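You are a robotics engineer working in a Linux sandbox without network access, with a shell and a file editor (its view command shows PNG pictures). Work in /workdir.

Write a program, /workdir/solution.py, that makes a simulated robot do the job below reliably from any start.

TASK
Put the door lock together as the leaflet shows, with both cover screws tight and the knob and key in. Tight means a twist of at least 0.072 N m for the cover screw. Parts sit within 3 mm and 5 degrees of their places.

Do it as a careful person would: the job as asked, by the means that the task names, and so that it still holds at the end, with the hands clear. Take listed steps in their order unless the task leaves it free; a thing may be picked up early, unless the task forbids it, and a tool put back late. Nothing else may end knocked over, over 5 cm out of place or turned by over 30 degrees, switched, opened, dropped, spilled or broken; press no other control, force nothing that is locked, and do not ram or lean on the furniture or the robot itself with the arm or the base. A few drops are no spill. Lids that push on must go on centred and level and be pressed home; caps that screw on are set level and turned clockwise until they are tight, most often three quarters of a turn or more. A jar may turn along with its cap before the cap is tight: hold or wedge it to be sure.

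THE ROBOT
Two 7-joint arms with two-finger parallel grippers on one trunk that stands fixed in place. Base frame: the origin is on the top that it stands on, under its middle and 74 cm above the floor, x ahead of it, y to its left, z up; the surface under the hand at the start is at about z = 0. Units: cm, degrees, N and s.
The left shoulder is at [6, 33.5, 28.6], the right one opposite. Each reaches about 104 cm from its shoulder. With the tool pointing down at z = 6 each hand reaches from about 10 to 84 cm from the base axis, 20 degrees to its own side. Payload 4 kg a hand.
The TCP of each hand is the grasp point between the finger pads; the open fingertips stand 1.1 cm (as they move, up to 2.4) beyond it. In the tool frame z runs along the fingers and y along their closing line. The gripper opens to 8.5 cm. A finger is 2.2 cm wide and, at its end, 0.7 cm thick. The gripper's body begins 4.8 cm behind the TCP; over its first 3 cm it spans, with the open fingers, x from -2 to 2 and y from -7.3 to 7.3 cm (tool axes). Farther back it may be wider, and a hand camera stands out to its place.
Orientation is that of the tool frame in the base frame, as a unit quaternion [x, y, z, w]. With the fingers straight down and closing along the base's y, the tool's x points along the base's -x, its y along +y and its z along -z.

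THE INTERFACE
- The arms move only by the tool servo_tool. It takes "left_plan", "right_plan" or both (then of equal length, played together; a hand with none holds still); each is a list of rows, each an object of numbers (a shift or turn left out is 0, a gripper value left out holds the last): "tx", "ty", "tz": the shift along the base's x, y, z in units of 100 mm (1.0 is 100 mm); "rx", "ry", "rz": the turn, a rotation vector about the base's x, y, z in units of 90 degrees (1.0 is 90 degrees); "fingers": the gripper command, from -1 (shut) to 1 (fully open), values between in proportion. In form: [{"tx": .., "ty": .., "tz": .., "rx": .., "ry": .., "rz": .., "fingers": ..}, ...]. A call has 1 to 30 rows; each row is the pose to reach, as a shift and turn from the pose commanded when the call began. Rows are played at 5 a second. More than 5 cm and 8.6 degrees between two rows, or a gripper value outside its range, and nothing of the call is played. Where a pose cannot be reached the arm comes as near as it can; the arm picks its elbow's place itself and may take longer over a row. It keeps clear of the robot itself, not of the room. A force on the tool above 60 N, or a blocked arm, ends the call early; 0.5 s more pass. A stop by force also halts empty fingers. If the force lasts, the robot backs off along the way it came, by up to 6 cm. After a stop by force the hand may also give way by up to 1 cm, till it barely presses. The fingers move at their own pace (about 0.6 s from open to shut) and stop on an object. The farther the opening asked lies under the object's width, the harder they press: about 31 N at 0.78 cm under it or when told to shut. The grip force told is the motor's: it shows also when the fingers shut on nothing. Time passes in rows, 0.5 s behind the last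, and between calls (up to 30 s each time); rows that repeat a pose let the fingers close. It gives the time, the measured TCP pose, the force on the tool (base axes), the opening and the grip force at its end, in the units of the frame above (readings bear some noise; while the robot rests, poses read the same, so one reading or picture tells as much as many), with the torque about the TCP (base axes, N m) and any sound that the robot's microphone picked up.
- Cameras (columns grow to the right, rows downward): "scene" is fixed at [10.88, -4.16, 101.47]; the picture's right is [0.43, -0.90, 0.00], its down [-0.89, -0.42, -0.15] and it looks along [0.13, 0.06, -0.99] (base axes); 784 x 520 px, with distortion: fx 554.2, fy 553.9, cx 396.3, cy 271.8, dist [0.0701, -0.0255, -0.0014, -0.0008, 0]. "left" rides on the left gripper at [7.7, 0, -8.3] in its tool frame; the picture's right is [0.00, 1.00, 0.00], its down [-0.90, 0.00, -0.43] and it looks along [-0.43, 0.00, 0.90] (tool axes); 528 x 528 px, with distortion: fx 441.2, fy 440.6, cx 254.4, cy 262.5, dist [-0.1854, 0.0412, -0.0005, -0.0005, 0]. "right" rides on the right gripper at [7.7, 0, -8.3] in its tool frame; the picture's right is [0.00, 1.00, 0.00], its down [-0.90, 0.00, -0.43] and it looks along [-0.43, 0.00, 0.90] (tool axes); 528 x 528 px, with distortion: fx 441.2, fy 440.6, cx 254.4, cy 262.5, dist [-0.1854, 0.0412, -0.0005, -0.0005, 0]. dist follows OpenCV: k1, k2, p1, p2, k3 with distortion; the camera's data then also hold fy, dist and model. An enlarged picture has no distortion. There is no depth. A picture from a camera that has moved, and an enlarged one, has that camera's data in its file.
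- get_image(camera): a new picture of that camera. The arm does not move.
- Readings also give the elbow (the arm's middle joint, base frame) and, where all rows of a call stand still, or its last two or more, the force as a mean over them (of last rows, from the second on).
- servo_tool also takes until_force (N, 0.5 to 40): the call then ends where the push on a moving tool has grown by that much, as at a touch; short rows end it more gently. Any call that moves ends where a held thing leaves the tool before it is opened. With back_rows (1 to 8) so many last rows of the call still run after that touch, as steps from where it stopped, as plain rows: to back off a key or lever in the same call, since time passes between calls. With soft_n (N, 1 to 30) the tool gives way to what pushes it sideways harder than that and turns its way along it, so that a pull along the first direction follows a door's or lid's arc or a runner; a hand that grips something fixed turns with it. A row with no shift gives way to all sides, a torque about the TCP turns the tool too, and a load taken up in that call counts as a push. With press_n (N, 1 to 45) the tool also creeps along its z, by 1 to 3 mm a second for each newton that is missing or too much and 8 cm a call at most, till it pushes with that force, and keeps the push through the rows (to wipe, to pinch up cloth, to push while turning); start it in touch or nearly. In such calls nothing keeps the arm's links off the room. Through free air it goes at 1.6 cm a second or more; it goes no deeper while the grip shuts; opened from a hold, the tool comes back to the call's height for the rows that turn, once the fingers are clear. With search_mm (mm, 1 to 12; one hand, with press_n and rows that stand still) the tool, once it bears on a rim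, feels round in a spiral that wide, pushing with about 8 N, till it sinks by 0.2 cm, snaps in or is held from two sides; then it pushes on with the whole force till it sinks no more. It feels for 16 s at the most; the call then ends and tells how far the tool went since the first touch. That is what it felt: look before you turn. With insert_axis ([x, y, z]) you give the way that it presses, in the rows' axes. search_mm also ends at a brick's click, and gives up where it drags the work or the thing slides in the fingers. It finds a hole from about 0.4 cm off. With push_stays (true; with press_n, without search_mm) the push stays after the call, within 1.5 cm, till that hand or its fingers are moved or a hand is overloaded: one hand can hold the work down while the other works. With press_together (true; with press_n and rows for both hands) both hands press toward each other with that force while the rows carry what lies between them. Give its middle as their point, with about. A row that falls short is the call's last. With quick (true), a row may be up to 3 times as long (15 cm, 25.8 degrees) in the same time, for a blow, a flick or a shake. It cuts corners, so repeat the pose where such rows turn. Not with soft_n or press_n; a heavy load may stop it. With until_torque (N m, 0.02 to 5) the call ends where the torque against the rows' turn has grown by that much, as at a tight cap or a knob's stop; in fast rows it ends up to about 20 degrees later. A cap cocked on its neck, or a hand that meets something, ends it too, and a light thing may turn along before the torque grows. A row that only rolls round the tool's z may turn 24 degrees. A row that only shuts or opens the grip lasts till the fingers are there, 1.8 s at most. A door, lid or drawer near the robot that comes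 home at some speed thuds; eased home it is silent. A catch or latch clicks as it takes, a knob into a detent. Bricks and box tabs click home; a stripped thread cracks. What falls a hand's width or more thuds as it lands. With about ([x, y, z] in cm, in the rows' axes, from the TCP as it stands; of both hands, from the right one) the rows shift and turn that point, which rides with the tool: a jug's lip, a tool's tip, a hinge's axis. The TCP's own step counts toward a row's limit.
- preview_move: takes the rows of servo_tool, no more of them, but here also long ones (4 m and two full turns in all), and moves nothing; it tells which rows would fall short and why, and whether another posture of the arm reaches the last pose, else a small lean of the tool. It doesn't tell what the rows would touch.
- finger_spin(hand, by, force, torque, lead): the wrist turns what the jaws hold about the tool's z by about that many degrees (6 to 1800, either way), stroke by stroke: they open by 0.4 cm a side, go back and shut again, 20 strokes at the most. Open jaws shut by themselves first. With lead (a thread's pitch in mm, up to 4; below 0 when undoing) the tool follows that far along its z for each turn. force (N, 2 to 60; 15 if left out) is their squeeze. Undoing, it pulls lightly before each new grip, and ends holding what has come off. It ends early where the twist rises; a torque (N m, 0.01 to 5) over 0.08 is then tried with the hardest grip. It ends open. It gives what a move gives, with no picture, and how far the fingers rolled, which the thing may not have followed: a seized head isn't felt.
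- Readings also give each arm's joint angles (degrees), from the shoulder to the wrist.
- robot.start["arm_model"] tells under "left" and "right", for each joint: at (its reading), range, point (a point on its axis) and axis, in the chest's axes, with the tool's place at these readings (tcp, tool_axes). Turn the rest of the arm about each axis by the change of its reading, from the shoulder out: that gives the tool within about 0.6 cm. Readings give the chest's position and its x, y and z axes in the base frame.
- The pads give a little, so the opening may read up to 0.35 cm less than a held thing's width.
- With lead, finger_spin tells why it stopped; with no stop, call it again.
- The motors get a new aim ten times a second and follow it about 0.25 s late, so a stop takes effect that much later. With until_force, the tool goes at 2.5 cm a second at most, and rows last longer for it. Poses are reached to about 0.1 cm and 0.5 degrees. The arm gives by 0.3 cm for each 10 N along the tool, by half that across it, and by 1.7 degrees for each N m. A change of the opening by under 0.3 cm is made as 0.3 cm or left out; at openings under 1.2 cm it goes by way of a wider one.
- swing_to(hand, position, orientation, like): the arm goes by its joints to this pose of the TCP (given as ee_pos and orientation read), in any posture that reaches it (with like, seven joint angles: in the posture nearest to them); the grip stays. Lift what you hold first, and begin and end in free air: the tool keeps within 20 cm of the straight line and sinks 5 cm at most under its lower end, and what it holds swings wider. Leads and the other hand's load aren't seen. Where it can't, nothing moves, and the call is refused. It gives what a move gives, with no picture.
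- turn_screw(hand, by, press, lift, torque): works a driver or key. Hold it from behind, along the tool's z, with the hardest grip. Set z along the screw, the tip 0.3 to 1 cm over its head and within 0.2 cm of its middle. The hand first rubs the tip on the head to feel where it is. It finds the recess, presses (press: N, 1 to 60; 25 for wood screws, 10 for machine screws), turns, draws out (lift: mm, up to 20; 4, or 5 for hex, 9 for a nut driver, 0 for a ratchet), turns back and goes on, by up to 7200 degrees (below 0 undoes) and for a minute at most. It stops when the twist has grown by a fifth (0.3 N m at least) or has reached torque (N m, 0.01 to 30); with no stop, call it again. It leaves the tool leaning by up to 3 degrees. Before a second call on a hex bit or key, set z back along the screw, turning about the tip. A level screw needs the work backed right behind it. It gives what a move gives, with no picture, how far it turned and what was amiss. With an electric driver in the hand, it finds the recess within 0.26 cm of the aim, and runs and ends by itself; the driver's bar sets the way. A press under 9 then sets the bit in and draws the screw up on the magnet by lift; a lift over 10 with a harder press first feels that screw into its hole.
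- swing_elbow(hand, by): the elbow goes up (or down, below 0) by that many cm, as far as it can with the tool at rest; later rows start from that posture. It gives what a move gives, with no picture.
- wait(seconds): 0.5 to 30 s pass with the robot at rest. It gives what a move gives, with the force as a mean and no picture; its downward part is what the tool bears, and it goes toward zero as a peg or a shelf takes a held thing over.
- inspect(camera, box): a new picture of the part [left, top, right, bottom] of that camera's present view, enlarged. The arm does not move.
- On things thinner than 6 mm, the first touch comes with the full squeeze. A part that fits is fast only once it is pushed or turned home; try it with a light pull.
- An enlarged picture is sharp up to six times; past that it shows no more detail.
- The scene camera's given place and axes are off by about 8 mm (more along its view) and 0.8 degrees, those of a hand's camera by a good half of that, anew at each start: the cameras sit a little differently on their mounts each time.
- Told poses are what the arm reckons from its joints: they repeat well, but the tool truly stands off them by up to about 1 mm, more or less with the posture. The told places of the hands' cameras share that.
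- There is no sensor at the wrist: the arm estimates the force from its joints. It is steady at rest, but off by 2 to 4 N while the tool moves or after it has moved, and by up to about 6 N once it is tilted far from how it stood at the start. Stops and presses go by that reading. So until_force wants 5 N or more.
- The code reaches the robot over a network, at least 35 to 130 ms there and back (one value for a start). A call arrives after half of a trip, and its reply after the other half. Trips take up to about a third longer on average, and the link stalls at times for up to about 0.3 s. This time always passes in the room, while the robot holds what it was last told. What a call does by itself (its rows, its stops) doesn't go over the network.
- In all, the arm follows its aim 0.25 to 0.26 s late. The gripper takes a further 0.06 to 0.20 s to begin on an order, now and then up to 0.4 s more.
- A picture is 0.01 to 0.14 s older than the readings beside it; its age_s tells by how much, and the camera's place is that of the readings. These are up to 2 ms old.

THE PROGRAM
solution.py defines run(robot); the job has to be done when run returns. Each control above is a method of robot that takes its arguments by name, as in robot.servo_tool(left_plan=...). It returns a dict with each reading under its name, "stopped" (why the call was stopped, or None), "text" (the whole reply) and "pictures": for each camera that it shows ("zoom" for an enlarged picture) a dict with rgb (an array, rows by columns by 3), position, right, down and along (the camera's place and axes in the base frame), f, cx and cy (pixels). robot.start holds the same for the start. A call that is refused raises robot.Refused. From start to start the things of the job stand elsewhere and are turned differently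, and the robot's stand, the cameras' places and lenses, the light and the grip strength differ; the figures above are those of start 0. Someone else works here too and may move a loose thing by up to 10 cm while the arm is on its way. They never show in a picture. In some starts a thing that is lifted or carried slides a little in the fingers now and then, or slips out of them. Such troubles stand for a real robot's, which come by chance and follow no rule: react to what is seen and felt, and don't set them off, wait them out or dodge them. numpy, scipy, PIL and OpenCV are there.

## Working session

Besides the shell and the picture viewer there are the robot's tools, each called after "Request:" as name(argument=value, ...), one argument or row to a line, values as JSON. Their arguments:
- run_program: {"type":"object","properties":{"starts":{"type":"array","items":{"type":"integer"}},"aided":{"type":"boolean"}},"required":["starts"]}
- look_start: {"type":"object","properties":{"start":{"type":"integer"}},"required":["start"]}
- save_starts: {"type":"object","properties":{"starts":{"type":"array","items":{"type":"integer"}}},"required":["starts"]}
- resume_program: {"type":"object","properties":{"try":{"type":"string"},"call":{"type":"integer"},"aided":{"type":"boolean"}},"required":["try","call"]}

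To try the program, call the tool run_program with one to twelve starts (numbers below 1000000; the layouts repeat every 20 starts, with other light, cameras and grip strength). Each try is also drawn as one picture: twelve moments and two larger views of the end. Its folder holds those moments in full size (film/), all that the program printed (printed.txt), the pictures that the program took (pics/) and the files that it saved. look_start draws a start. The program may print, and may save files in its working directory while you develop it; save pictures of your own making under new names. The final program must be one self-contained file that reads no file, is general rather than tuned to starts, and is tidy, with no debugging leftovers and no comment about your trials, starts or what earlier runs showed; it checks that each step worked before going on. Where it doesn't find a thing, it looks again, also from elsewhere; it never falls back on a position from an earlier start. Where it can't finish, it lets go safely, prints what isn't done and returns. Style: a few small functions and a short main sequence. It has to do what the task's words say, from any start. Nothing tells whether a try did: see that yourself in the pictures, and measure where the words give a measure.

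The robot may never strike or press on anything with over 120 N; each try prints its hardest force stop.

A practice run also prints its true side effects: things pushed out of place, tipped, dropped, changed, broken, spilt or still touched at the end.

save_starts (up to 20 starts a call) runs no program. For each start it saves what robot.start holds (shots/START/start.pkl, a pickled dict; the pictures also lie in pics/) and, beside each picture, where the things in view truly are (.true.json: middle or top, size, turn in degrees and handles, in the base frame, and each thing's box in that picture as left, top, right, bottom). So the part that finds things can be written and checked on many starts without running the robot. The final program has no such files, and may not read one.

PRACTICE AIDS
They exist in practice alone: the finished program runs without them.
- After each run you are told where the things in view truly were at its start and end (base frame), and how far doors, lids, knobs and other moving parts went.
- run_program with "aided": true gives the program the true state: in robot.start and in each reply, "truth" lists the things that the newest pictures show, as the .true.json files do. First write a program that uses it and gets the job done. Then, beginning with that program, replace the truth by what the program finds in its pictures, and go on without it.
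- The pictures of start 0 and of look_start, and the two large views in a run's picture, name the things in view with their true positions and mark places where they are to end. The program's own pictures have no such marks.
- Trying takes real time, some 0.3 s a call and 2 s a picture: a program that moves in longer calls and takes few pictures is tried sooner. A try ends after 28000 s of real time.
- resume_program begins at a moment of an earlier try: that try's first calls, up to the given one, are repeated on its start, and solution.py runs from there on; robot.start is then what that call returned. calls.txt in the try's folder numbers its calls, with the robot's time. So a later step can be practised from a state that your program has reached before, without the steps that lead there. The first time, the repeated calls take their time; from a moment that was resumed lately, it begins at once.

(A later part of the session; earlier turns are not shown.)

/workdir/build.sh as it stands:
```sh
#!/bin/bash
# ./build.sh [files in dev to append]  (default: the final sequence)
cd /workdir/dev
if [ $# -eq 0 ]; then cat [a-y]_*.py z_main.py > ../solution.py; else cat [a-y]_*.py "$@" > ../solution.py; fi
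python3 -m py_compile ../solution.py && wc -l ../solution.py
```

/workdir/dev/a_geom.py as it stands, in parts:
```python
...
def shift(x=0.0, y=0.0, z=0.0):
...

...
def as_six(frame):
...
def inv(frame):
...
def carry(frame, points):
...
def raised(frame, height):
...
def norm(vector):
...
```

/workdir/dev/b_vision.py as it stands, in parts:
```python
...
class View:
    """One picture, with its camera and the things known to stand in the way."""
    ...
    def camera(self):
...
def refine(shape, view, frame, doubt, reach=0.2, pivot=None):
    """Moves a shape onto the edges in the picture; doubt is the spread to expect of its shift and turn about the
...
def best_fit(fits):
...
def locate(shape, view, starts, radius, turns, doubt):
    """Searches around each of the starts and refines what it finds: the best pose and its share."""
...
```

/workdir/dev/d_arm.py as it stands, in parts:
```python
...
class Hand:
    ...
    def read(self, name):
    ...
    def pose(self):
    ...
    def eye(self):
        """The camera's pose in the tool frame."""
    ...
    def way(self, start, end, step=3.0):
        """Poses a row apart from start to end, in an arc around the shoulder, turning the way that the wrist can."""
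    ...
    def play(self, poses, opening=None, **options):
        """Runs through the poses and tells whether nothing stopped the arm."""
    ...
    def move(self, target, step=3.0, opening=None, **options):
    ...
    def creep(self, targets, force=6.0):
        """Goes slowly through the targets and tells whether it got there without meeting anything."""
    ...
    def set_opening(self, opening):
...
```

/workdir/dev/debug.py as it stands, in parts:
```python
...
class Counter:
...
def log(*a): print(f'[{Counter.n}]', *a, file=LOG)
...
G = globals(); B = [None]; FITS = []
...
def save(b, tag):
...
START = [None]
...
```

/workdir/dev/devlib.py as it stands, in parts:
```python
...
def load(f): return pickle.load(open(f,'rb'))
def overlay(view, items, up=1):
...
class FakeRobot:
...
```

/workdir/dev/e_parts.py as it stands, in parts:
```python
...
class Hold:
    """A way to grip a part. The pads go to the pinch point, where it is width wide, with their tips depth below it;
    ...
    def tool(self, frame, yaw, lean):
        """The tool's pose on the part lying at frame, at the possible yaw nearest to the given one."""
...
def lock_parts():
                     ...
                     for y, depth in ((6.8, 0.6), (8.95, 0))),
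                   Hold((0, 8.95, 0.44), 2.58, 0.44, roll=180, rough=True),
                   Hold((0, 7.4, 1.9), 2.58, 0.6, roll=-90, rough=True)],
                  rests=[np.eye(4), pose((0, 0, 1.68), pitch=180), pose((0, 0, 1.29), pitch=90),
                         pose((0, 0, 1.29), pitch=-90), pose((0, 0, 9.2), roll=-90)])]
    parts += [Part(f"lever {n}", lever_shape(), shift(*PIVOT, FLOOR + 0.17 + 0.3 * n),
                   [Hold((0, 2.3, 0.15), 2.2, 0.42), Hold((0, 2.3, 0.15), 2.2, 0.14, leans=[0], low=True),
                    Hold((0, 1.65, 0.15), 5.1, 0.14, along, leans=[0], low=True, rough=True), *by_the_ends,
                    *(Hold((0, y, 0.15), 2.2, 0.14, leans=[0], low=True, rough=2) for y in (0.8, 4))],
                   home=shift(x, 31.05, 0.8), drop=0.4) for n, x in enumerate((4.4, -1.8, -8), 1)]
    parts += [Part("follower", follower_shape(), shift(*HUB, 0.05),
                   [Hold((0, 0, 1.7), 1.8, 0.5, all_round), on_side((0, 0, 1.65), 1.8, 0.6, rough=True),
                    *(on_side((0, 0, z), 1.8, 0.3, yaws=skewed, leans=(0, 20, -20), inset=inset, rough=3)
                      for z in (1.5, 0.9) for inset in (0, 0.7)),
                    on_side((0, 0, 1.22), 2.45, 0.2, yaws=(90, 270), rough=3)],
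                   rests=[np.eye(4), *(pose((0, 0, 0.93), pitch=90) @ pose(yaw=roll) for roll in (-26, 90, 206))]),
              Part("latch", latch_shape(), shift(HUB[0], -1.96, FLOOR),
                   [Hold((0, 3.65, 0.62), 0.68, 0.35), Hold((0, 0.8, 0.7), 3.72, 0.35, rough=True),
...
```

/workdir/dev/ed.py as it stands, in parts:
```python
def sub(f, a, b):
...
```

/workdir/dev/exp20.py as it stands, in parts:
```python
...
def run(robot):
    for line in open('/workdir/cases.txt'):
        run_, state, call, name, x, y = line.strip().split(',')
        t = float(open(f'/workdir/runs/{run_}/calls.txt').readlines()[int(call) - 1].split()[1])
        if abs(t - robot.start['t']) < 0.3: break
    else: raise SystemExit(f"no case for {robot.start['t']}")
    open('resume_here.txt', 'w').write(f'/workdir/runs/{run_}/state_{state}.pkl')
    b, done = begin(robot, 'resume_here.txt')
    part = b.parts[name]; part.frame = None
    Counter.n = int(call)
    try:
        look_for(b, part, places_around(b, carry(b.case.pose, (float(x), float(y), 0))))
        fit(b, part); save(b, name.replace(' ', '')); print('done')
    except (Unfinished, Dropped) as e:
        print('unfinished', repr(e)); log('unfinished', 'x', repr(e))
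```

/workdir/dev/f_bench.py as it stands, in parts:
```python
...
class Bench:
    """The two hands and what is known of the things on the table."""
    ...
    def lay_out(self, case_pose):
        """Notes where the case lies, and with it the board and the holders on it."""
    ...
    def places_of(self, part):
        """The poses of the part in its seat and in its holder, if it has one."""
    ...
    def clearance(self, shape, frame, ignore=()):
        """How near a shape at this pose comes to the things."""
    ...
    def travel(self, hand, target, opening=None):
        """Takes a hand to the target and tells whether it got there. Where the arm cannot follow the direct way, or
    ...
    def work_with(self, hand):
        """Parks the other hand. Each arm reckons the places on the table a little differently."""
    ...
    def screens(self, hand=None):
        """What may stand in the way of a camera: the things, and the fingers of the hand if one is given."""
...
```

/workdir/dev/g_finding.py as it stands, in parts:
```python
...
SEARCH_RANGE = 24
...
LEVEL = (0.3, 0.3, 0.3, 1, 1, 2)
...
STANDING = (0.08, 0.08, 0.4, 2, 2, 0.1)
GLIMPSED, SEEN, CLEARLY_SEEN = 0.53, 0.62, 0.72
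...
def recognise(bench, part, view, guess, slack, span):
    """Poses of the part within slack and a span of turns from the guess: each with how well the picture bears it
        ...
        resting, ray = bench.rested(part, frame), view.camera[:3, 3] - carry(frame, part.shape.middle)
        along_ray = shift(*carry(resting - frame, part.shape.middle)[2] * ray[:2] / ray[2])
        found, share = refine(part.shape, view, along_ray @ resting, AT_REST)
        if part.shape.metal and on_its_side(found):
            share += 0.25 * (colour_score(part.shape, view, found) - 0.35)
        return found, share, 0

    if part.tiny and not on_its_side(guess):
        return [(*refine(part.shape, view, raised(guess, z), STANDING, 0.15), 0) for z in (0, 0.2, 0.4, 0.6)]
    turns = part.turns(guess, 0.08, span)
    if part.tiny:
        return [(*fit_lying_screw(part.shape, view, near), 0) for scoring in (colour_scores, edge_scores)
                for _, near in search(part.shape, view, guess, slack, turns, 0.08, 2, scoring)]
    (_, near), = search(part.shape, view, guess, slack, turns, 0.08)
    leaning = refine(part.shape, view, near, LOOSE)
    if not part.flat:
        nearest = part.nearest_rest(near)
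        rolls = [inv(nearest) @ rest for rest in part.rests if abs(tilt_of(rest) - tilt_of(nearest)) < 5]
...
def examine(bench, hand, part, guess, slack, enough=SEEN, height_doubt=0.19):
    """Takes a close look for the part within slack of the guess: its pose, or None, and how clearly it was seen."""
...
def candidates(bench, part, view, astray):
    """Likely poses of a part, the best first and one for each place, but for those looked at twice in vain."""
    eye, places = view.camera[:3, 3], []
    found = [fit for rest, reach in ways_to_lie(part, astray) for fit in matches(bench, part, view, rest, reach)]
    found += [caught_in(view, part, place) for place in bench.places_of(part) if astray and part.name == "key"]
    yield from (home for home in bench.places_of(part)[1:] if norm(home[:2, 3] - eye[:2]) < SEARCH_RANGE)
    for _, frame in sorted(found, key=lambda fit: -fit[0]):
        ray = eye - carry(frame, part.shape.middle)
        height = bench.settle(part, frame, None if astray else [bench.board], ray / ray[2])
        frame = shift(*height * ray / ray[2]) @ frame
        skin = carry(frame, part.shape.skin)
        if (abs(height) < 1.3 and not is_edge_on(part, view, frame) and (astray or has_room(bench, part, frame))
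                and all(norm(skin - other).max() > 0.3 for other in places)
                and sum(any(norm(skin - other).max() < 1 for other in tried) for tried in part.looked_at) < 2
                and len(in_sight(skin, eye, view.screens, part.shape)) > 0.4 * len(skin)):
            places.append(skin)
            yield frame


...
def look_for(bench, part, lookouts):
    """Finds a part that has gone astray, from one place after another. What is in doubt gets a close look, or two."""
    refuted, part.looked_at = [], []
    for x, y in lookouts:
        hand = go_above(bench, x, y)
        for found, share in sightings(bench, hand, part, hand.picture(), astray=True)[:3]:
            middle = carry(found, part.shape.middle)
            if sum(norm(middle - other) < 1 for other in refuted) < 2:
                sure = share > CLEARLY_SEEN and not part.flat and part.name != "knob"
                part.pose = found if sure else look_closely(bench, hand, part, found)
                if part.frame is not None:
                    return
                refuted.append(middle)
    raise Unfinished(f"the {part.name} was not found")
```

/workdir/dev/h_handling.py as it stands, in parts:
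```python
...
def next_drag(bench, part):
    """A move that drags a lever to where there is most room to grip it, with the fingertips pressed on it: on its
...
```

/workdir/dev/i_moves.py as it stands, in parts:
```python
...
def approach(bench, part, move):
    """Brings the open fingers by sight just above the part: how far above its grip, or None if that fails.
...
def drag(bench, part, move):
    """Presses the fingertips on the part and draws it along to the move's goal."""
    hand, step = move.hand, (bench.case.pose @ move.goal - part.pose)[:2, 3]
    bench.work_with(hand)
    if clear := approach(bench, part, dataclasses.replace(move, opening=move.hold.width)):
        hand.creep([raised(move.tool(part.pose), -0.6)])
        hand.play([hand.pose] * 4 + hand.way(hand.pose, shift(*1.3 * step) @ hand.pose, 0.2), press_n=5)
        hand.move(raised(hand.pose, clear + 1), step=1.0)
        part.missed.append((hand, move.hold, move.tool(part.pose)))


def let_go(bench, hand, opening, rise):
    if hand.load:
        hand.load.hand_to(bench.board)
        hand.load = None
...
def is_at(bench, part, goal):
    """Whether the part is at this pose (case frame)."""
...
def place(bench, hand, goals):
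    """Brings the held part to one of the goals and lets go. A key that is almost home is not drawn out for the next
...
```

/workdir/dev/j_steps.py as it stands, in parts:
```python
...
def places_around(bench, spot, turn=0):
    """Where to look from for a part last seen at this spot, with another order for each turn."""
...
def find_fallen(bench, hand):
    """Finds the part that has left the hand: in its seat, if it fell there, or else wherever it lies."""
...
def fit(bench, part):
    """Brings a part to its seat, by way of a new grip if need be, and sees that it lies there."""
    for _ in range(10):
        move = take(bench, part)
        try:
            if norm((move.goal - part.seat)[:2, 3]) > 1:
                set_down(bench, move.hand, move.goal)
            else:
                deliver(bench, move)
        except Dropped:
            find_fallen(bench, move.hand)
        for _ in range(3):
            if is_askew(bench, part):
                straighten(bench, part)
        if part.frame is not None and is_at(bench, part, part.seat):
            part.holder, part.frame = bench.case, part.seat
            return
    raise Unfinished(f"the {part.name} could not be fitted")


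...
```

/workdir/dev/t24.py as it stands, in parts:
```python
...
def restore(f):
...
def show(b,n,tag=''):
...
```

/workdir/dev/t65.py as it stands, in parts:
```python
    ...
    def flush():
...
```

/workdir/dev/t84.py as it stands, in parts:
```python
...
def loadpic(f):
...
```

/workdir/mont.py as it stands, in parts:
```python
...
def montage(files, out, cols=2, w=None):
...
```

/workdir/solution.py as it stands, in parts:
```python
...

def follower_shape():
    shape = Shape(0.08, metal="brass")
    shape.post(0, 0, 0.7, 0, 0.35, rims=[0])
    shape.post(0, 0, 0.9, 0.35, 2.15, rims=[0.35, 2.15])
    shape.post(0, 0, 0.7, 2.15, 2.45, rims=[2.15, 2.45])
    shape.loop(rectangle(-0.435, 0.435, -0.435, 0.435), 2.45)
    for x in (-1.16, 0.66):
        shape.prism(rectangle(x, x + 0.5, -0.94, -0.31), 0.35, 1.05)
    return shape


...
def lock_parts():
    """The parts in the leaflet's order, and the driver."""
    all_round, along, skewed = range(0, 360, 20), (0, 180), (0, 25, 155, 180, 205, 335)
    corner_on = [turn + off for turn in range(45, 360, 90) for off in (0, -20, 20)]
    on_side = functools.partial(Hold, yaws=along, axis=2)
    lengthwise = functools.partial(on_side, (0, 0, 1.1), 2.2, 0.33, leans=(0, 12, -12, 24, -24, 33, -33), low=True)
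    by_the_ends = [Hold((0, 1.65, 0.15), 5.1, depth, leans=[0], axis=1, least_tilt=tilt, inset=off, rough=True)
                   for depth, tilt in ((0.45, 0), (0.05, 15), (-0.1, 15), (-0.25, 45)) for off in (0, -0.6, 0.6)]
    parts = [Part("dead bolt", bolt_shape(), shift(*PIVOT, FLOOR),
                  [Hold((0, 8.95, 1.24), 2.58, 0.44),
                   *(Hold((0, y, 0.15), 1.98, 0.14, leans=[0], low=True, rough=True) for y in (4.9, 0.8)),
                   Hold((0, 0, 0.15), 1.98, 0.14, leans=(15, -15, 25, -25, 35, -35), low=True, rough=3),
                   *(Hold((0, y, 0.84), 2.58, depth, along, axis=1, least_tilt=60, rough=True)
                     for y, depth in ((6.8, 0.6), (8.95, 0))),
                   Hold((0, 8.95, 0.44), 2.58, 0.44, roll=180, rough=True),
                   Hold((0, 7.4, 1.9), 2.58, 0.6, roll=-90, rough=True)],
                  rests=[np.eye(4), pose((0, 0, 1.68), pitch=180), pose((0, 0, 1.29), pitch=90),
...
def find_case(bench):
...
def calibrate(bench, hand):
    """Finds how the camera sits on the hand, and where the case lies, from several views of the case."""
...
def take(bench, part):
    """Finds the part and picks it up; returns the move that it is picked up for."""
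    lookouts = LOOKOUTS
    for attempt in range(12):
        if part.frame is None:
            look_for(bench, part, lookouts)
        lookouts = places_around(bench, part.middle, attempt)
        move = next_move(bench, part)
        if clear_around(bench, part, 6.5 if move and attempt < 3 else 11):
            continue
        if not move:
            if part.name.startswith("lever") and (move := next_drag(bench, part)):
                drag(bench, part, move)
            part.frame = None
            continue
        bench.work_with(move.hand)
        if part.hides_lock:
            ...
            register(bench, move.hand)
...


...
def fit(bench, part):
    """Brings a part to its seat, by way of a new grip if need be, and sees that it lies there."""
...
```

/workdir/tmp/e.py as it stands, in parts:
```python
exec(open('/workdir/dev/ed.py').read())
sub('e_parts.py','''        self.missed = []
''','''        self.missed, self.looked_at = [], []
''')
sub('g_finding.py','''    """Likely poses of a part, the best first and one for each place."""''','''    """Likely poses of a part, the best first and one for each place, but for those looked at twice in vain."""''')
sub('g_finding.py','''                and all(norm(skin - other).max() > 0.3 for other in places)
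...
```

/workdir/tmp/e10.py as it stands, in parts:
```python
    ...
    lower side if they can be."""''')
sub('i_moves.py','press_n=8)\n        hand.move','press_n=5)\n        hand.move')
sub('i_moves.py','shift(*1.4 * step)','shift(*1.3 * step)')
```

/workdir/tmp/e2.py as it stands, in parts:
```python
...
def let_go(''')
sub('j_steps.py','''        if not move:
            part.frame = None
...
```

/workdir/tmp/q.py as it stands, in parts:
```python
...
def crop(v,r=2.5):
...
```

```bash
cd /workdir; cp solution.py tmp/final_066.py; rm -rf tmp/dev_bak12; cp -r dev tmp/dev_bak12; ls runs/066_start111; awk '{printf "%s:%s:%s ", $1, $2, substr($4,1,5)} END {print ""}' runs/066_start111/calls.txt | tr ' ' '\n' | tail -n +300 | tr '\n' ' '; echo; ls runs/066_start111/pics | grep png | sort -n | tail -150 | tr '\n' ' ' | sed 's/.png//g'
```

```text
calls.txt
film
film.png
pics
printed.txt
solution.py
300:462.5:swing 301:462.5:previ 302:464.1:servo 303:469.3:swing 304:469.4:previ 305:472.6:servo 306:472.6:inspe 307:474.2:servo 308:474.3:inspe 309:475.3:servo 310:477.7:servo 311:479.2:servo 312:479.5:previ 313:483.9:servo 314:485.8:servo 315:486.8:servo 316:488.5:servo 317:490.8:servo 318:494.9:swing 319:494.9:previ 320:496.5:servo 321:501.2:swing 322:501.3:previ 323:504.9:servo 324:504.9:inspe 325:506.6:servo 326:506.6:inspe 327:507.6:servo 328:510.0:servo 329:511.1:servo 330:512.0:previ 331:516.4:servo 332:516.5:get_i 333:516.6:inspe 334:518.2:servo 335:518.3:get_i 336:518.5:inspe 337:519.4:servo 338:520.8:servo 339:521.7:servo 340:522.9:servo 341:523.9:servo 342:525.2:servo 343:526.4:servo 344:527.6:servo 345:528.8:servo 346:530.3:servo 347:531.2:servo 348:532.4:servo 349:533.5:servo 350:534.9:servo 351:534.9:get_i 352:535.1:inspe 353:536.4:servo 354:538.0:servo 355:538.0:get_i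 356:538.2:inspe 357:540.5:servo 358:544.8:swing 359:544.9:previ 360:548.3:servo 361:548.3:get_i 362:548.5:inspe 363:551.1:servo 364:562.1:swing 365:562.2:previ 366:564.7:servo 367:564.8:get_i 368:565.0:inspe 369:566.8:servo 370:572.8:swing 371:572.9:previ 372:575.4:servo 373:575.5:get_i 374:575.6:inspe 375:577.5:servo 376:582.7:swing 377:582.8:previ 378:584.3:servo 379:588.2:swing 380:588.3:previ 381:589.9:servo 382:589.9:get_i 383:592.2:inspe 384:595.7:swing 385:595.7:previ 386:597.3:servo 387:597.3:get_i 388:603.2:swing 389:603.2:previ 390:604.8:servo 391:608.7:swing 392:608.8:previ 393:610.3:servo 394:610.4:get_i 395:612.6:inspe 396:613.3:previ 397:615.8:servo 398:615.9:get_i 399:618.0:inspe 400:618.6:inspe 401:619.3:inspe 402:619.9:previ 403:622.7:servo 404:622.7:get_i 405:624.9:inspe 406:625.6:inspe 407:626.3:inspe 408:629.1:swing 409:629.2:previ 410:632.0:servo 411:632.0:inspe 412:634.6:servo 413:645.5:swing 414:645.6:previ 415:648.4:servo 416:648.4:inspe 417:651.0:servo 418:656.8:swing 419:656.9:previ 420:659.6:servo 421:659.7:inspe 422:662.2:servo 423:666.3:swing 424:666.4:previ 425:667.9:servo 426:670.9:swing 427:671.0:previ 428:672.5:servo 429:672.5:get_i 430:674.8:previ 431:677.8:servo 432:677.9:get_i 433:680.1:inspe 434:680.9:inspe 435:684.5:swing 436:684.5:previ 437:686.1:servo 438:688.9:swing 439:689.0:previ 440:690.5:servo 441:690.5:get_i 442:695.7:swing 443:695.7:previ 444:697.3:servo 445:701.0:swing 446:701.1:previ 447:702.7:servo 448:702.7:get_i 449:708.8:swing 450:708.9:previ 451:710.4:servo 452:714.2:swing 453:714.3:previ 454:715.8:servo 455:715.9:get_i 456:718.1:inspe 457:718.8:inspe 458:719.4:inspe 459:720.0:inspe 460:720.7:inspe 461:721.3:inspe 462:722.0:inspe 463:726.3:swing 464:726.4:previ 465:728.0:servo  
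031_right 034_right 036_right 039_right 041_right 052_left 053_zoom 054_zoom 056_zoom 057_zoom 058_zoom 060_zoom 061_zoom 062_zoom 063_zoom 064_zoom 065_zoom 066_zoom 071_left 072_zoom 074_zoom 083_zoom 085_zoom 092_right 093_zoom 095_right 096_zoom 100_right 101_zoom 104_right 105_zoom 115_zoom 117_zoom 124_left 125_zoom 127_left 128_zoom 131_left 132_zoom 136_left 137_zoom 147_zoom 149_zoom 155_right 156_zoom 158_right 160_zoom 163_right 164_zoom 167_right 168_zoom 174_zoom 176_zoom 183_right 184_zoom 186_right 187_zoom 190_right 191_zoom 194_right 195_zoom 204_zoom 206_zoom 213_left 214_zoom 216_left 217_zoom 220_left 221_zoom 224_left 225_zoom 234_zoom 237_zoom 243_right 244_zoom 246_right 247_zoom 253_right 254_zoom 257_right 258_zoom 267_left 270_zoom 272_zoom 279_zoom 282_zoom 284_zoom 287_zoom 290_left 291_zoom 297_zoom 299_zoom 316_zoom 318_zoom 325_right 326_zoom 328_right 329_zoom 332_right 333_zoom 336_right 337_zoom 346_zoom 348_zoom 365_zoom 367_zoom 374_right 375_zoom 377_right 378_zoom 393_right 394_zoom 397_right 398_zoom 404_right 405_zoom 410_right 411_zoom 417_right 418_zoom 426_left 427_zoom 431_left 439_right 440_zoom 443_right 444_zoom 445_zoom 446_zoom 449_right 450_zoom 451_zoom 452_zoom 456_zoom 462_zoom 467_zoom 475_left 478_left 479_zoom 481_zoom 488_right 495_left 502_right 503_zoom 505_zoom 506_zoom 507_zoom 508_zoom 509_zoom 510_zoom 
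```

View /workdir/runs/066_start111/film.png

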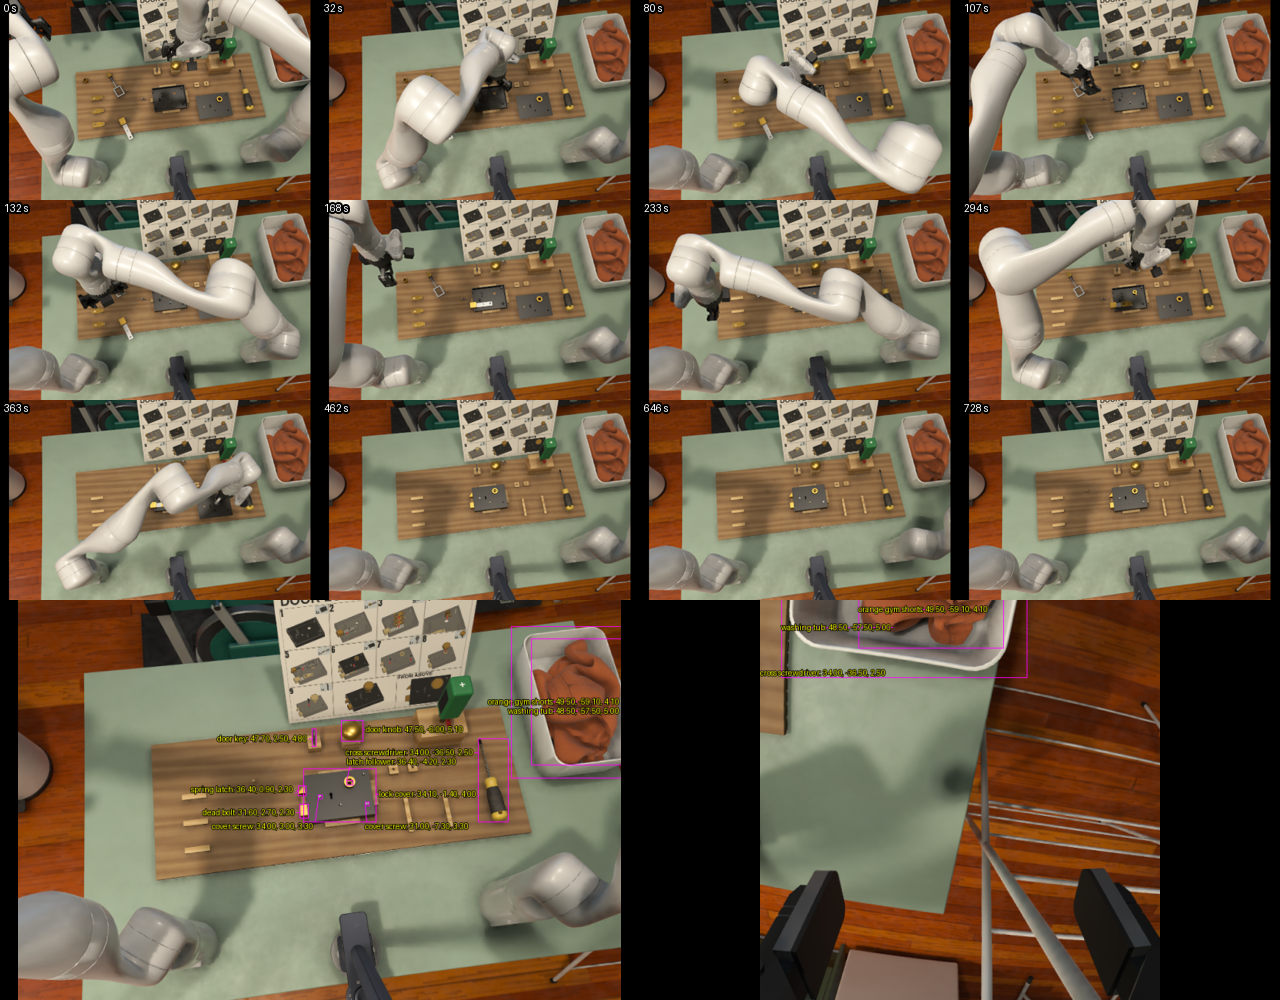

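```bash
cd /workdir; python3 mont.py tmp/m.png 3 400 runs/066_start111/pics/{337,394,398,405,411,418}_zoom.png
```

```text
(no output)
```

View /workdir/tmp/m.png

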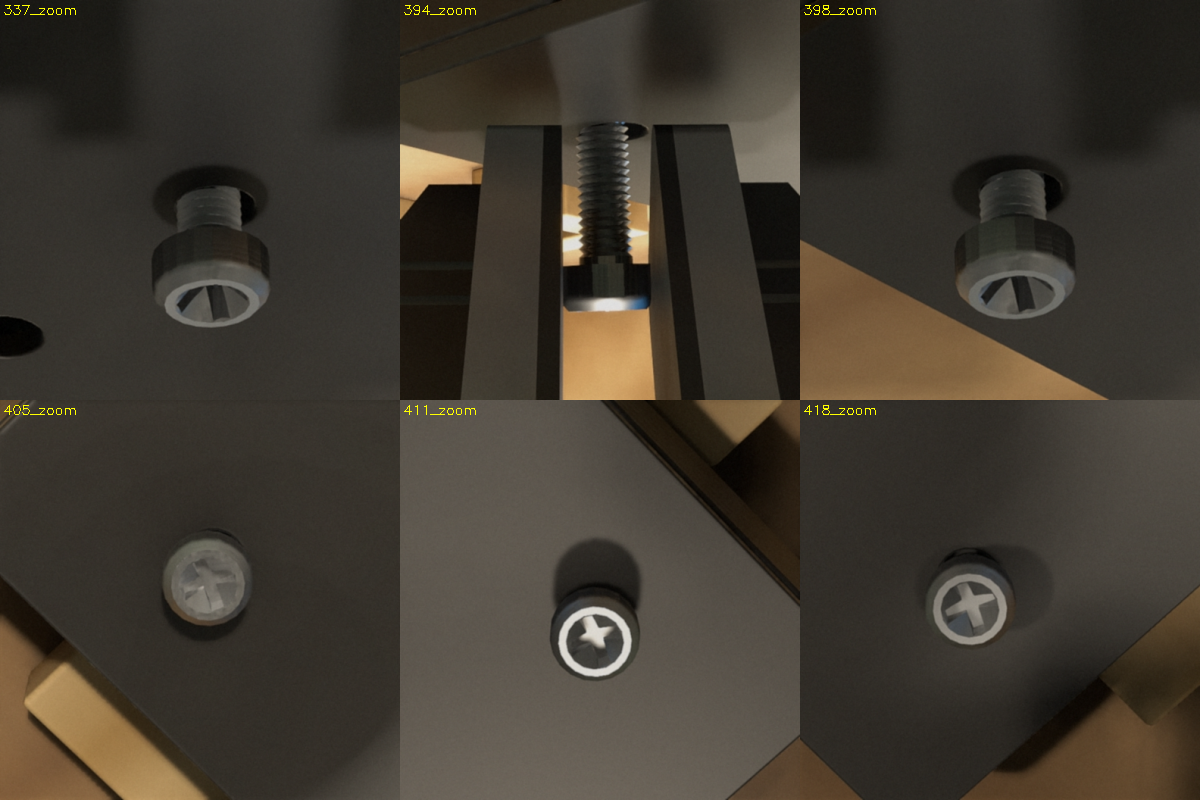

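```bash
cd /workdir; sed -n '/def picture/,/^    def [a-z_]*(self/p' dev/d_arm.py | head -30; cat > dev/t87.py <<'E'
exec(open('/workdir/dev/t84.py').read().split("if __name__=='__main__':\n    run,state")[0])
run='runs/066_start111'; b=Bench(FakeRobot(0)); b.lay_out(shift(34,-1.5,1)); cov=b.parts['cover']; cov.holder,cov.frame=b.case,cov.seat
for p in b.parts.values():
    if p is not cov: p.frame=None
ims=[]
for w,z,n in ((336,337,1),(397,398,2),(404,405,2),(410,411,2),(417,418,2)):
    b.board.pose=shift(34,-1.5,1); b.case.frame=np.eye(4); p=b.parts[f'screw {n}']
    v=View(loadpic(f'{run}/pics/{w}_right.json')); F,s=locate(cov.shape,v,[raised(cov.pose,z) for z in (-.5,0,.5)],1.5,[-1,0,1],LEVEL); b.case.pose=F@inv(cov.seat)
    v=View(loadpic(f'{run}/pics/{z}_zoom.json'),np.eye(4),b.screens()); seat=b.case.pose@p.seat
    c=carry(inv(seat),v.camera[:3,3]); mid=v.camera[:3,:3]@[*((v.size-1)/2-v.centre)/v.focal,1]; d=seat[:3,:3].T@mid; aim=c+d*(1.1-c[2])/d[2]
    fits=recognise(b,p,v,seat,0.5,16); print(z,'cover %.2f'%s,'aim',aim.round(2),[(carry(inv(seat)@f,(0,0,2.2)).round(2).tolist(),round(s,2)) for f,s,_ in fits],flush=True)
    ims.append(overlay(v,[(p.shape,best_fit(fits)[0])],2))
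montage(ims,'tmp/m.png',3,400)
E
timeout 100 python3 dev/t87.py
```

```text
    def picture(self, points=None, margin=0.0):
        """A picture from the hand's camera, enlarged around the points (base frame) if there are any."""
        if points is None:
            return self.robot.get_image(camera=self.side)["pictures"][self.side]
        in_camera = carry(inv(self.pose @ self.eye), points)
        pixels = np.clip(self.lens.project(in_camera), 0, self.lens.size)
        low, high = pixels.min(axis=0), pixels.max(axis=0)
        rim = margin * self.lens.focal[0] / max(in_camera[:, 2].mean(), 5)
        half = np.clip((high - low).max() / 2 + rim, 44, self.lens.size.min() / 2)
        middle = np.clip((low + high) / 2, half, self.lens.size - half)
        box = np.r_[middle - half, middle + half].round().astype(int).tolist()
        return self.robot.inspect(camera=self.side, box=box)["pictures"]["zoom"]
337 cover 0.68 aim [ 0.2  -0.22  1.1 ] [([-0.02, 0.05, 2.27], np.float64(0.93)), ([-0.0, 0.01, 2.34], np.float64(0.36)), ([-0.01, -0.01, 2.67], np.float64(0.3)), ([0.02, 0.03, 2.73], np.float64(0.22))]
398 cover 0.83 aim [ 0.3  -0.44  1.1 ] [([-0.06, -0.02, 2.29], np.float64(0.92)), ([0.03, -0.05, 2.27], np.float64(0.74)), ([-0.04, -0.03, 2.55], np.float64(0.45)), ([-0.02, -0.02, 2.77], np.float64(0.22))]
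405 cover 0.72 aim [ 0.3  -0.45  1.1 ] [([-0.03, 0.04, 2.35], np.float64(0.68)), ([-0.03, -0.05, 2.55], np.float64(0.89)), ([-0.04, -0.05, 2.59], np.float64(0.93)), ([-0.05, -0.03, 2.64], np.float64(0.93))]
411 cover 0.80 aim [-0.04 -0.19  1.1 ] [([0.02, -0.05, 2.41], np.float64(0.76)), ([-0.04, -0.01, 2.31], np.float64(0.88)), ([-0.08, 0.0, 2.29], np.float64(0.94)), ([0.03, 0.03, 2.75], np.float64(0.33))]
418 cover 0.72 aim [ 0.04 -0.48  1.1 ] [([0.05, 0.01, 2.43], np.float64(0.86)), ([0.02, 0.04, 2.54], np.float64(0.82)), ([0.02, -0.05, 2.54], np.float64(0.94)), ([-0.02, -0.01, 2.77], np.float64(0.77))]
```

```bash
cd /workdir; awk '{printf "%s:%d:%s ", $1, $2, substr($4,1,3)} END {print ""}' runs/066_start119/calls.txt | tr ' ' '\n' | tail -n +95 | grep -v ':pre' | tr '\n' ' '; echo; ls runs/066_start119/pics | grep png | sort -n | awk -F_ '$1>100' | tr '\n' ' ' | sed 's/.png//g; s/_zoom/z/g'
```

```text
95:174:ser 96:177:swi 98:179:ser 99:179:get 100:184:ins 101:185:ins 103:188:ser 104:188:ins 105:190:ser 106:194:swi 108:196:ser 109:202:swi 111:205:ser 112:205:ins 113:207:ser 114:207:ins 115:208:ser 116:210:ser 117:212:ser 119:215:ser 120:216:ser 121:217:ser 122:219:ser 123:224:swi 125:227:ser 126:227:get 127:228:ins 128:257:ser 129:263:swi 131:265:ser 132:270:swi 134:271:ser 135:272:get 136:276:ins 137:279:swi 139:282:ser 140:282:get 141:283:ins 142:315:ser 143:320:swi 145:322:ser 146:328:swi 148:332:ser 149:332:ins 150:335:ser 151:342:swi 153:343:ser 154:348:swi 156:350:ser 157:350:get 158:354:ins 159:357:swi 161:360:ser 162:360:get 163:361:ins 164:393:ser 165:398:swi 167:400:ser 168:407:swi 170:410:ser 171:410:ins 172:412:ser 173:419:swi 175:421:ser 176:426:swi 178:427:ser 179:427:get 180:432:ins 181:434:swi 183:437:ser 184:438:get 185:438:ins 186:470:ser 187:476:swi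 189:477:ser 190:484:swi 192:487:ser 193:487:ins 194:490:ser 195:496:swi 197:498:ser 198:498:get 199:502:ins 200:505:swi 202:508:ser 203:508:get 204:509:ins 205:541:ser 206:547:swi 208:548:ser 209:553:swi 211:555:ser 212:555:get 213:559:ins 214:562:swi 216:565:ser 217:565:get 218:565:ins 219:598:ser 220:603:swi 222:605:ser 223:612:swi 225:616:ser 226:616:ins 227:618:ser 228:625:swi 230:627:ser 231:631:swi 233:633:ser 234:633:get 235:637:ins 236:640:swi 238:643:ser 239:643:get 240:643:ins 241:675:ser 242:681:swi 244:683:ser 245:689:swi 247:692:ser 248:692:ins 249:695:ser 250:702:swi 252:703:ser 253:708:swi 255:710:ser 256:710:get 257:714:ins 258:717:swi 260:720:ser 261:720:get 262:720:ins 263:752:ser 264:758:swi 266:760:ser 267:766:swi 269:769:ser 270:769:ins 271:772:ser 272:778:swi 274:780:ser 275:780:get 276:784:ins 277:787:swi 279:791:ser 280:791:get 281:791:ins 282:823:ser 283:829:swi 285:831:ser 286:836:swi 288:837:ser 289:837:get 290:841:ins 291:845:swi 293:848:ser 294:848:get 295:848:ins 296:880:ser 297:886:swi 299:887:ser 300:894:swi 302:898:ser 303:898:ins 304:900:ser 305:907:swi 307:909:ser 308:913:swi 310:915:ser 311:915:get 312:919:ins 313:922:swi 315:925:ser 316:925:get 317:925:ins 318:957:ser 319:963:swi 321:965:ser 322:971:swi 324:974:ser 325:974:ins 326:977:ser 327:984:swi 329:985:ser 330:990:swi 332:992:ser 333:992:get 334:996:ins 335:999:swi 337:1002:ser 338:1002:get 339:1002:ins 340:1034:ser 341:1040:swi 343:1042:ser 344:1048:swi 346:1051:ser 347:1052:ins 348:1054:ser 349:1061:swi 351:1062:ser  
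101z 103z 120_left 121z 123z 126z 136z 138z 151_right 152z 162_left 163z 167_left 168z 178z 187_left 188z 192_left 193z 202z 211_left 212z 216_left 217z 226z 232_right 233z 237_right 238z 247_left 248z 252_left 253z 262z 271_left 272z 276_left 277z 286z 294_left 295z 300_left 301z 310z 315_right 316z 320_right 321z 330_left 331z 335_left 336z 345z 353_left 354z 358_left 359z 368z 376_left 377z 381_left 382z 391z 
```

```bash
cd /workdir; python3 mont.py tmp/m.png 3 420 runs/066_start119/pics/{152_zoom,167_left,168_zoom,178_zoom,202_zoom,238_zoom}.png
```

```text
(no output)
```

View /workdir/tmp/m.png

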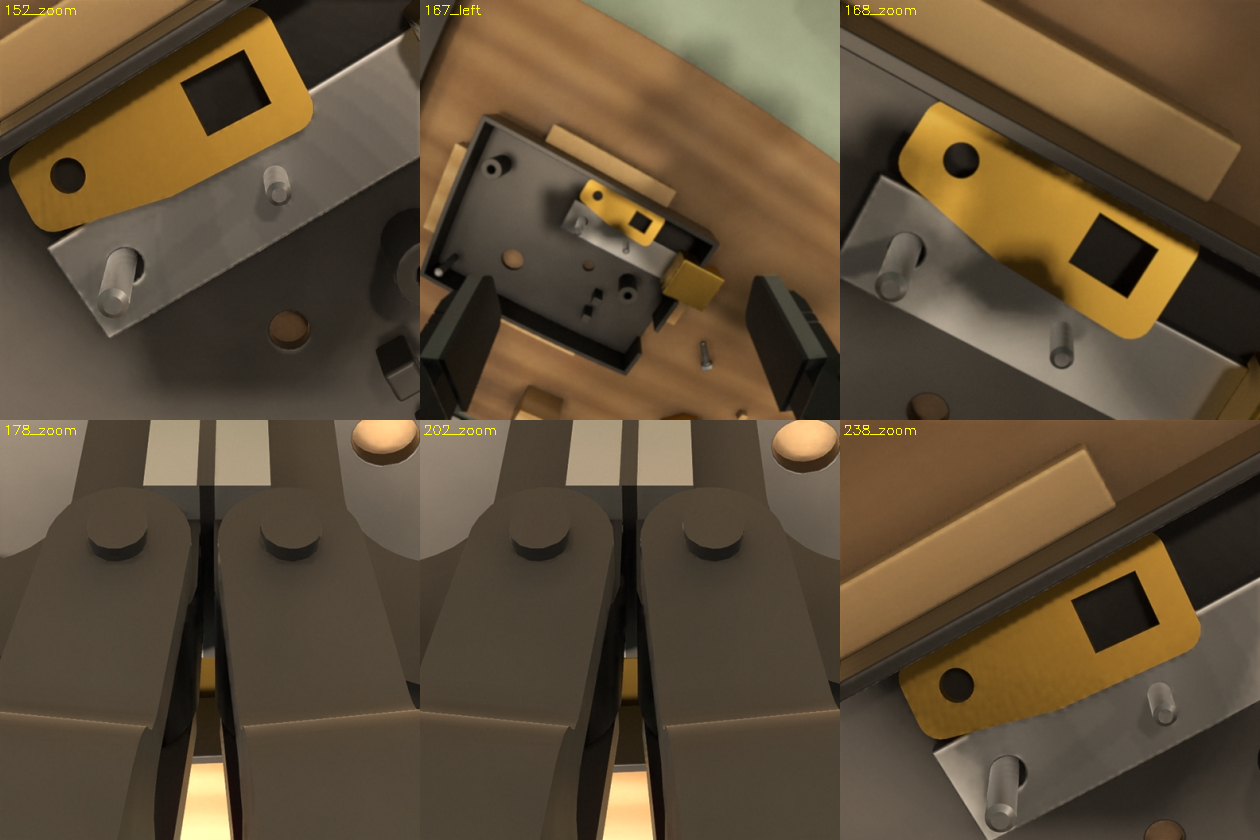

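```bash
cd /workdir; cat > /tmp/e5.py <<'E'
exec(open('/workdir/dev/ed.py').read())
sub('g_finding.py','''        return [(*refine(part.shape, view, raised(guess, z), STANDING, 0.15), 0) for z in (0, 0.2, 0.4, 0.6)]
''','''        return [(*refine(part.shape, view, raised(start, z), STANDING, 0.15), 0)
                for start in (bench.case.pose @ part.seat, guess) for z in (0, 0.2, 0.4, 0.6)]
''')
sub('g_finding.py','''    yield from (home for home in bench.places_of(part)[1:] if norm(home[:2, 3] - eye[:2]) < SEARCH_RANGE)
''','''    yield from (place for place in bench.places_of(part)[0 if astray else 1:]
                if norm(place[:2, 3] - eye[:2]) < SEARCH_RANGE)
''')
sub('g_finding.py','''                sure = share > CLEARLY_SEEN and not part.flat and part.name != "knob"
''','''                near_seat = norm((found - bench.case.pose @ part.seat)[:2, 3]) < 1
                sure = share > CLEARLY_SEEN and not (part.flat or part.name == "knob" or near_seat)
''')
sub('i_moves.py','''    hand, step = move.hand, (bench.case.pose @ move.goal - part.pose)[:2, 3]
    bench.work_with(hand)
    if clear := approach(bench, part, dataclasses.replace(move, opening=move.hold.width)):
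        hand.creep([raised(move.tool(part.pose), -0.6)])
        hand.play([hand.pose] * 4 + hand.way(hand.pose, shift(*1.3 * step) @ hand.pose, 0.2), press_n=5)
        hand.move(raised(hand.pose, clear + 1), step=1.0)
        part.missed.append((hand, move.hold, move.tool(part.pose)))
''','''    hand, step = move.hand, (bench.case.pose @ move.goal - part.pose)[:2, 3]
    bench.work_with(hand)
    part.missed.append((hand, move.hold, move.tool(part.pose)))
    if bench.travel(hand, raised(move.tool(part.pose), 6), 4.0):
        part.pose, _ = examine(bench, hand, part, part.pose, 1.0, GLIMPSED)
        if part.frame is not None:
            hand.set_opening(0)
            hand.move(raised(move.tool(part.pose), 2.5), step=1.5)
            hand.creep([raised(move.tool(part.pose), -0.6)])
            hand.play([hand.pose] * 4 + hand.way(hand.pose, shift(*1.3 * step) @ hand.pose, 0.2), press_n=5)
            hand.move(raised(hand.pose, 4), step=1.0)
''')
sub('e_parts.py','''                    *(Hold((0, y, 0.15), 2.2, 0.14, leans=[0], low=True, rough=2) for y in (0.8, 4))],
''','''                    *(Hold((0, y, 0.15), 2.2, 0.14, leans=[0], low=True, rough=2) for y in (0.8, 4)),
                    *(Hold((0, 1.65, 0.15), 5.1, 0.14, leans=[0], axis=1, inset=off, low=True, rough=3)
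                      for off in (-0.3, 0.3, -0.6, 0.6))],
''')
sub('j_steps.py','''            find_fallen(bench, move.hand)
        for _ in range(3):
''','''            find_fallen(bench, move.hand)
        if part.frame is None:
            look_for(bench, part, places_around(bench, carry(bench.case.pose @ part.seat, part.shape.middle)))
        for _ in range(3):
''')
sub('j_steps.py','''        if part.frame is not None and is_at(bench, part, part.seat):
            part.holder''','''        if part.frame is not None and is_at(bench, part, part.seat):
            part.holder''')
E
cd dev && python3 /tmp/e5.py; cd ..; ./build.sh; cat > dev/t85.py <<'E'
exec(open('/workdir/dev/t24.py').read().split("if __name__=='__main__':\n    b=restore")[0])
b=restore(f'runs/061_start96/state_deadbolt.pkl'); p=b.parts['lever 1']
for x,y,yaw,z,pitch in [(-4.1,1.8,-3,.8,-9.5),(-4.05,1.5,0,.75,-9.5)]:
    p.pose=b.case.pose@pose((x,y,z),yaw,pitch)@shift(*-p.shape.middle); print(b.clearance(p.shape,p.pose,[p])); show(b,'lever 1'); sys.stdout.flush()
m=next_drag(b,p); print(m and (as_six(m.goal).round(1),m.hand.side,m.hold.pinch,m.yaw,m.opening,m.cost))
E
timeout 200 python3 dev/t85.py; sed -n 1,60p dev/d_arm.py | grep -n -E 'start'
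```

```text
2077 ../solution.py
-0.011234525676774965
 lever 1 [-4.2  0.2] (array([ 0.8, 12.8]), 'right', 19, array([176.7,   0. ,   6. ,   3.9])) 13.1
0.008245699944910645
 lever 1 [-4.  -0.2] (array([ 0.8, 12.8]), 'right', 19, array([179.7,   0. ,   6. ,   3.9])) 13.1
None
53:        self.robot, self.side, self.reading = robot, side, robot.start
54:        arm = robot.start["arm_model"][side]
55:        self.shoulder = np.add(robot.start["chest position"], arm["point"][1])
57:        self.lens = View(robot.start["pictures"][side])
```

Request:
save_starts(
  starts=[119],
)

```text
shots/119: start.pkl, pics/000_scene.true.json, pics/000_right.true.json, pics/000_left.true.json
```

```bash
cd /workdir; cat > dev/exp21.py <<'E'
"""dev only: resume a final-build try after a lever slipped; looks around anew"""
def run(robot):
    r = Counter(robot); r.start = START[0] = pickle.load(open('/workdir/shots/119/start.pkl', 'rb')); b = B[0] = Bench(r)
    now = r.wait(seconds=0.5)
    for h in b.hands: h.reading = {**h.reading, **now}
    find_case(b)
    for h in b.hands: calibrate(b, h)
    for n, xy, yaw in (('follower', (41.8, 31.9), 102), ('latch', (38, 18.4), 184), ('knob', (40.5, -14.3), 0)):
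        p = b.parts[n]; R = pose(yaw=yaw); p.pose = shift(*xy, 1) @ shift(*-carry(R, p.shape.middle)[:2]) @ R
    bolt = b.parts['dead bolt']; bolt.holder, bolt.frame = b.case, bolt.seat
    part = b.parts['lever 1']; part.frame = None
    old = G['take']; count = [0]
    try:
        look_for(b, part, places_around(b, b.case.middle))
        fit(b, part); print('done')
    except (Unfinished, Dropped) as e:
        print('unfinished', repr(e)); log('unfinished', 'x', repr(e))
E
./build.sh debug.py exp21.py; sed -i 's/for attempt in range(12):/for attempt in range(5):/' solution.py
```

```text
2171 ../solution.py
```

Request:
resume_program(
  try="066_start119",
  call=122,
)

```text
start 119: the program ran to its end; ended at 388 s after 85 calls; force stops 0; side effects: none; picture: runs/068_start119/film.png
truly, at the start (base frame, cm): dead bolt middle [10.9, 8.4, 0.9], turned -103.0 degrees; lock lever middle [21.0, 31.2, 2.0], turned -90.0 degrees; lock lever middle [27.2, 31.2, 2.0], turned -90.0 degrees; lock lever middle [33.4, 31.2, 2.0], turned -90.0 degrees; latch follower middle [41.8, 31.9, 2.2], turned 12.0 degrees; spring latch middle [38.0, 18.4, 1.9], turned 94.0 degrees; lock cover middle [23.0, -21.0, 2.9], turned -90.0 degrees; door knob middle [40.5, -14.3, 4.8], turned 48.0 degrees; door key middle [42.7, 2.5, 4.8], turned -90.0 degrees; cover screw middle [46.8, -3.8, 1.3], turned 7.0 degrees; cover screw middle [31.6, 11.0, 1.3], turned -75.0 degrees; lock leaflet middle [58.7, -1.5, 13.3], turned -90.0 degrees; electric cross screwdriver middle [41.9, -26.5, 16.9], turned -90.0 degrees; way bar (green end pushed in: it drives in; red: o middle [41.4, -26.5, 11.8], slid to 0.5 (shut -0.5, open 0.5); tool block middle [42.0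, -26.5, 4.5], turned -90.0 degrees; lock work board middle [31.5, -1.5, 2.3], turned -90.0 degrees
truly, at the end (base frame, cm): dead bolt middle [26.7, 2.7, 2.3], turned -90.0 degrees; lock lever middle [21.0, 31.2, 2.0], turned -90.0 degrees; lock lever middle [27.2, 31.2, 2.0], turned -90.0 degrees; lock lever middle [26.6, 0.1, 2.0], turned -90.0 degrees; latch follower middle [41.8, 31.9, 2.2], turned 12.0 degrees; spring latch middle [38.0, 18.4, 1.9], turned 94.0 degrees; lock cover middle [23.0, -21.0, 2.9], turned -90.0 degrees; door knob middle [40.5, -14.3, 4.8], turned 48.0 degrees; door key middle [42.7, 2.5, 4.8], turned -90.0 degrees; cover screw middle [46.8, -3.7, 1.3], turned 61.0 degrees; cover screw middle [31.6, 11.0, 1.3], turned -75.0 degrees; lock case middle [29.0, -1.5, 2.5], turned -90.0 degrees; lock work board middle [31.5, -1.5, 2.3], turned -90.0 degrees; lock leaflet middle [58.7, -1.5, 13.3], turned -90.0 degrees; tool block middle [42.0, -26.5, 4.5], turned -90.0 degrees
truly, parts that move: way bar (green end pushed in: it drives in; red: o slides from -5 (shut) to 5 (open) mm: 5 at the start, 5 to 5 on the way, 5 at the end
done
```

```bash
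cd /workdir; ./build.sh; for r in $(ls -d runs/067*); do echo == $r; grep -v -E ' reg |travel' $r/log.txt | grep -v 'NO$' | cut -c1-150 | head -50; done
```

```text
2077 ../solution.py
ls: cannot access 'runs/067*': No such file or directory
```

```bash
cd /workdir; grep -v -E ' reg |travel' runs/068_start119/log.txt | grep -v 'NO$' | cut -c1-150 | head -30; for s in 112 113 114 115 116 117 118 120 121; do echo -n "$s: "; awk 'END{print NR}' runs/066_start$s/calls.txt; done | tr '\n' ' '; python3 - <<'E'
from PIL import Image
import glob
ims=[Image.open(f'/workdir/runs/066_start{s}/film.png').crop((20,600,620,1000)) for s in (112,113,114,115,116,117,118,120,121)]
W=Image.new('RGB',(3*450,3*300))
for i,im in enumerate(ims): W.paste(im.resize((450,300)),(i%3*450,i//3*300))
W.save('/workdir/tmp/m.png')
E
```

```text
[39] examine lever 1 r 0.47 (68: 0.74) 0.50 -2.41 -0.08 0.32 | -1.6 -9.7 0.4 0.74
[40] examine lever 1 r 0.71 (19: 0.99) 0.97 -4.26 0.08 0.44 | 0.0 -0.0 -3.4 0.97
[45] examine lever 1 r 0.89 (4: 0.89) 0.89 -4.14 0.11 0.69 | 0.6 -9.5 -3.6 0.89
[45] PLAN lever 1 -4.14 0.11 0.69 | 0.6 -9.5 -3.6 -> [-7.2 12.8] right hold 19 [176.1   0.    6.    3.9]
[50] examine lever 1 r 0.87 (4: 0.87) 0.87 -4.16 0.09 0.69 | 1.5 -10.4 -3.5 0.87
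[52] examine lever 1 r 0.90 (4: 0.90) 0.90 -4.16 0.09 0.69 | 1.3 -10.3 -3.4 0.90
[54] creep 1.40 True left [ 0.05 -0.    0.12] F [-1.9 -1.4  5.3]
[55] shut 5.07 22.0
[55] pick True w [8.51, 5.07]
[58]   STOP servo_tool stopped in row 6 (right hand): the force on the tool changed by as much as was asked; the 
[58] creep 1.46 False left [-0.04  0.07  0.65] F [-2.4 -2.4  2.5]
[60] PLAN lever 1 -7.20 12.91 -0.00 | 0.0 -0.0 -45.1 -> [-2.4  0. ] right hold 1 [224.6   0.    3.8   1.4]
[65] examine lever 1 r 0.99 (4: 0.99) 0.98 -7.11 12.77 0.11 | -0.0 -0.0 -45.4 0.99
[67] examine lever 1 r 0.98 (4: 0.98) 0.98 -7.12 12.77 0.06 | 0.0 -0.0 -45.4 0.97
[69] creep 1.31 True left [-0.    0.02  0.06] F [-0.7  0.3  4.2]
[70] shut 2.18 21.7
[70] pick True w [8.51, 2.18]
[74] measure 0.93 0.92 hand 0.06 -0.07 0.02 | 0.0 -0.3 -0.2  off 0.02 -0.08 3.45 | -0.1 -0.2 -0.1 w 2.18
[77] measure 0.90 0.90 hand -0.00 0.02 0.02 | 0.1 0.0 -0.0  off -0.02 -0.07 2.24 | 0.2 0.0 -0.1 w 2.18
[79] creep 1.96 True left [-0.01 -0.01 -0.11] F [-1.5 -0.9  1.3]
[81] measure 0.81 (5: 0.82) 0.81 hand 0.00 0.01 0.01 | 0.1 -0.0 -0.0  off -0.02 -0.02 0.19 | -0.1 0.4 -0.1 w 2.18
[85] examine lever 1 r 0.93 (13: 0.93) 0.36 -2.41 -0.04 0.89 | 0.0 -0.0 -0.3 0.91
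112: 531 113: 441 114: 544 115: 496 116: 713 117: 462 118: 449 120: 436 121: 462 
```

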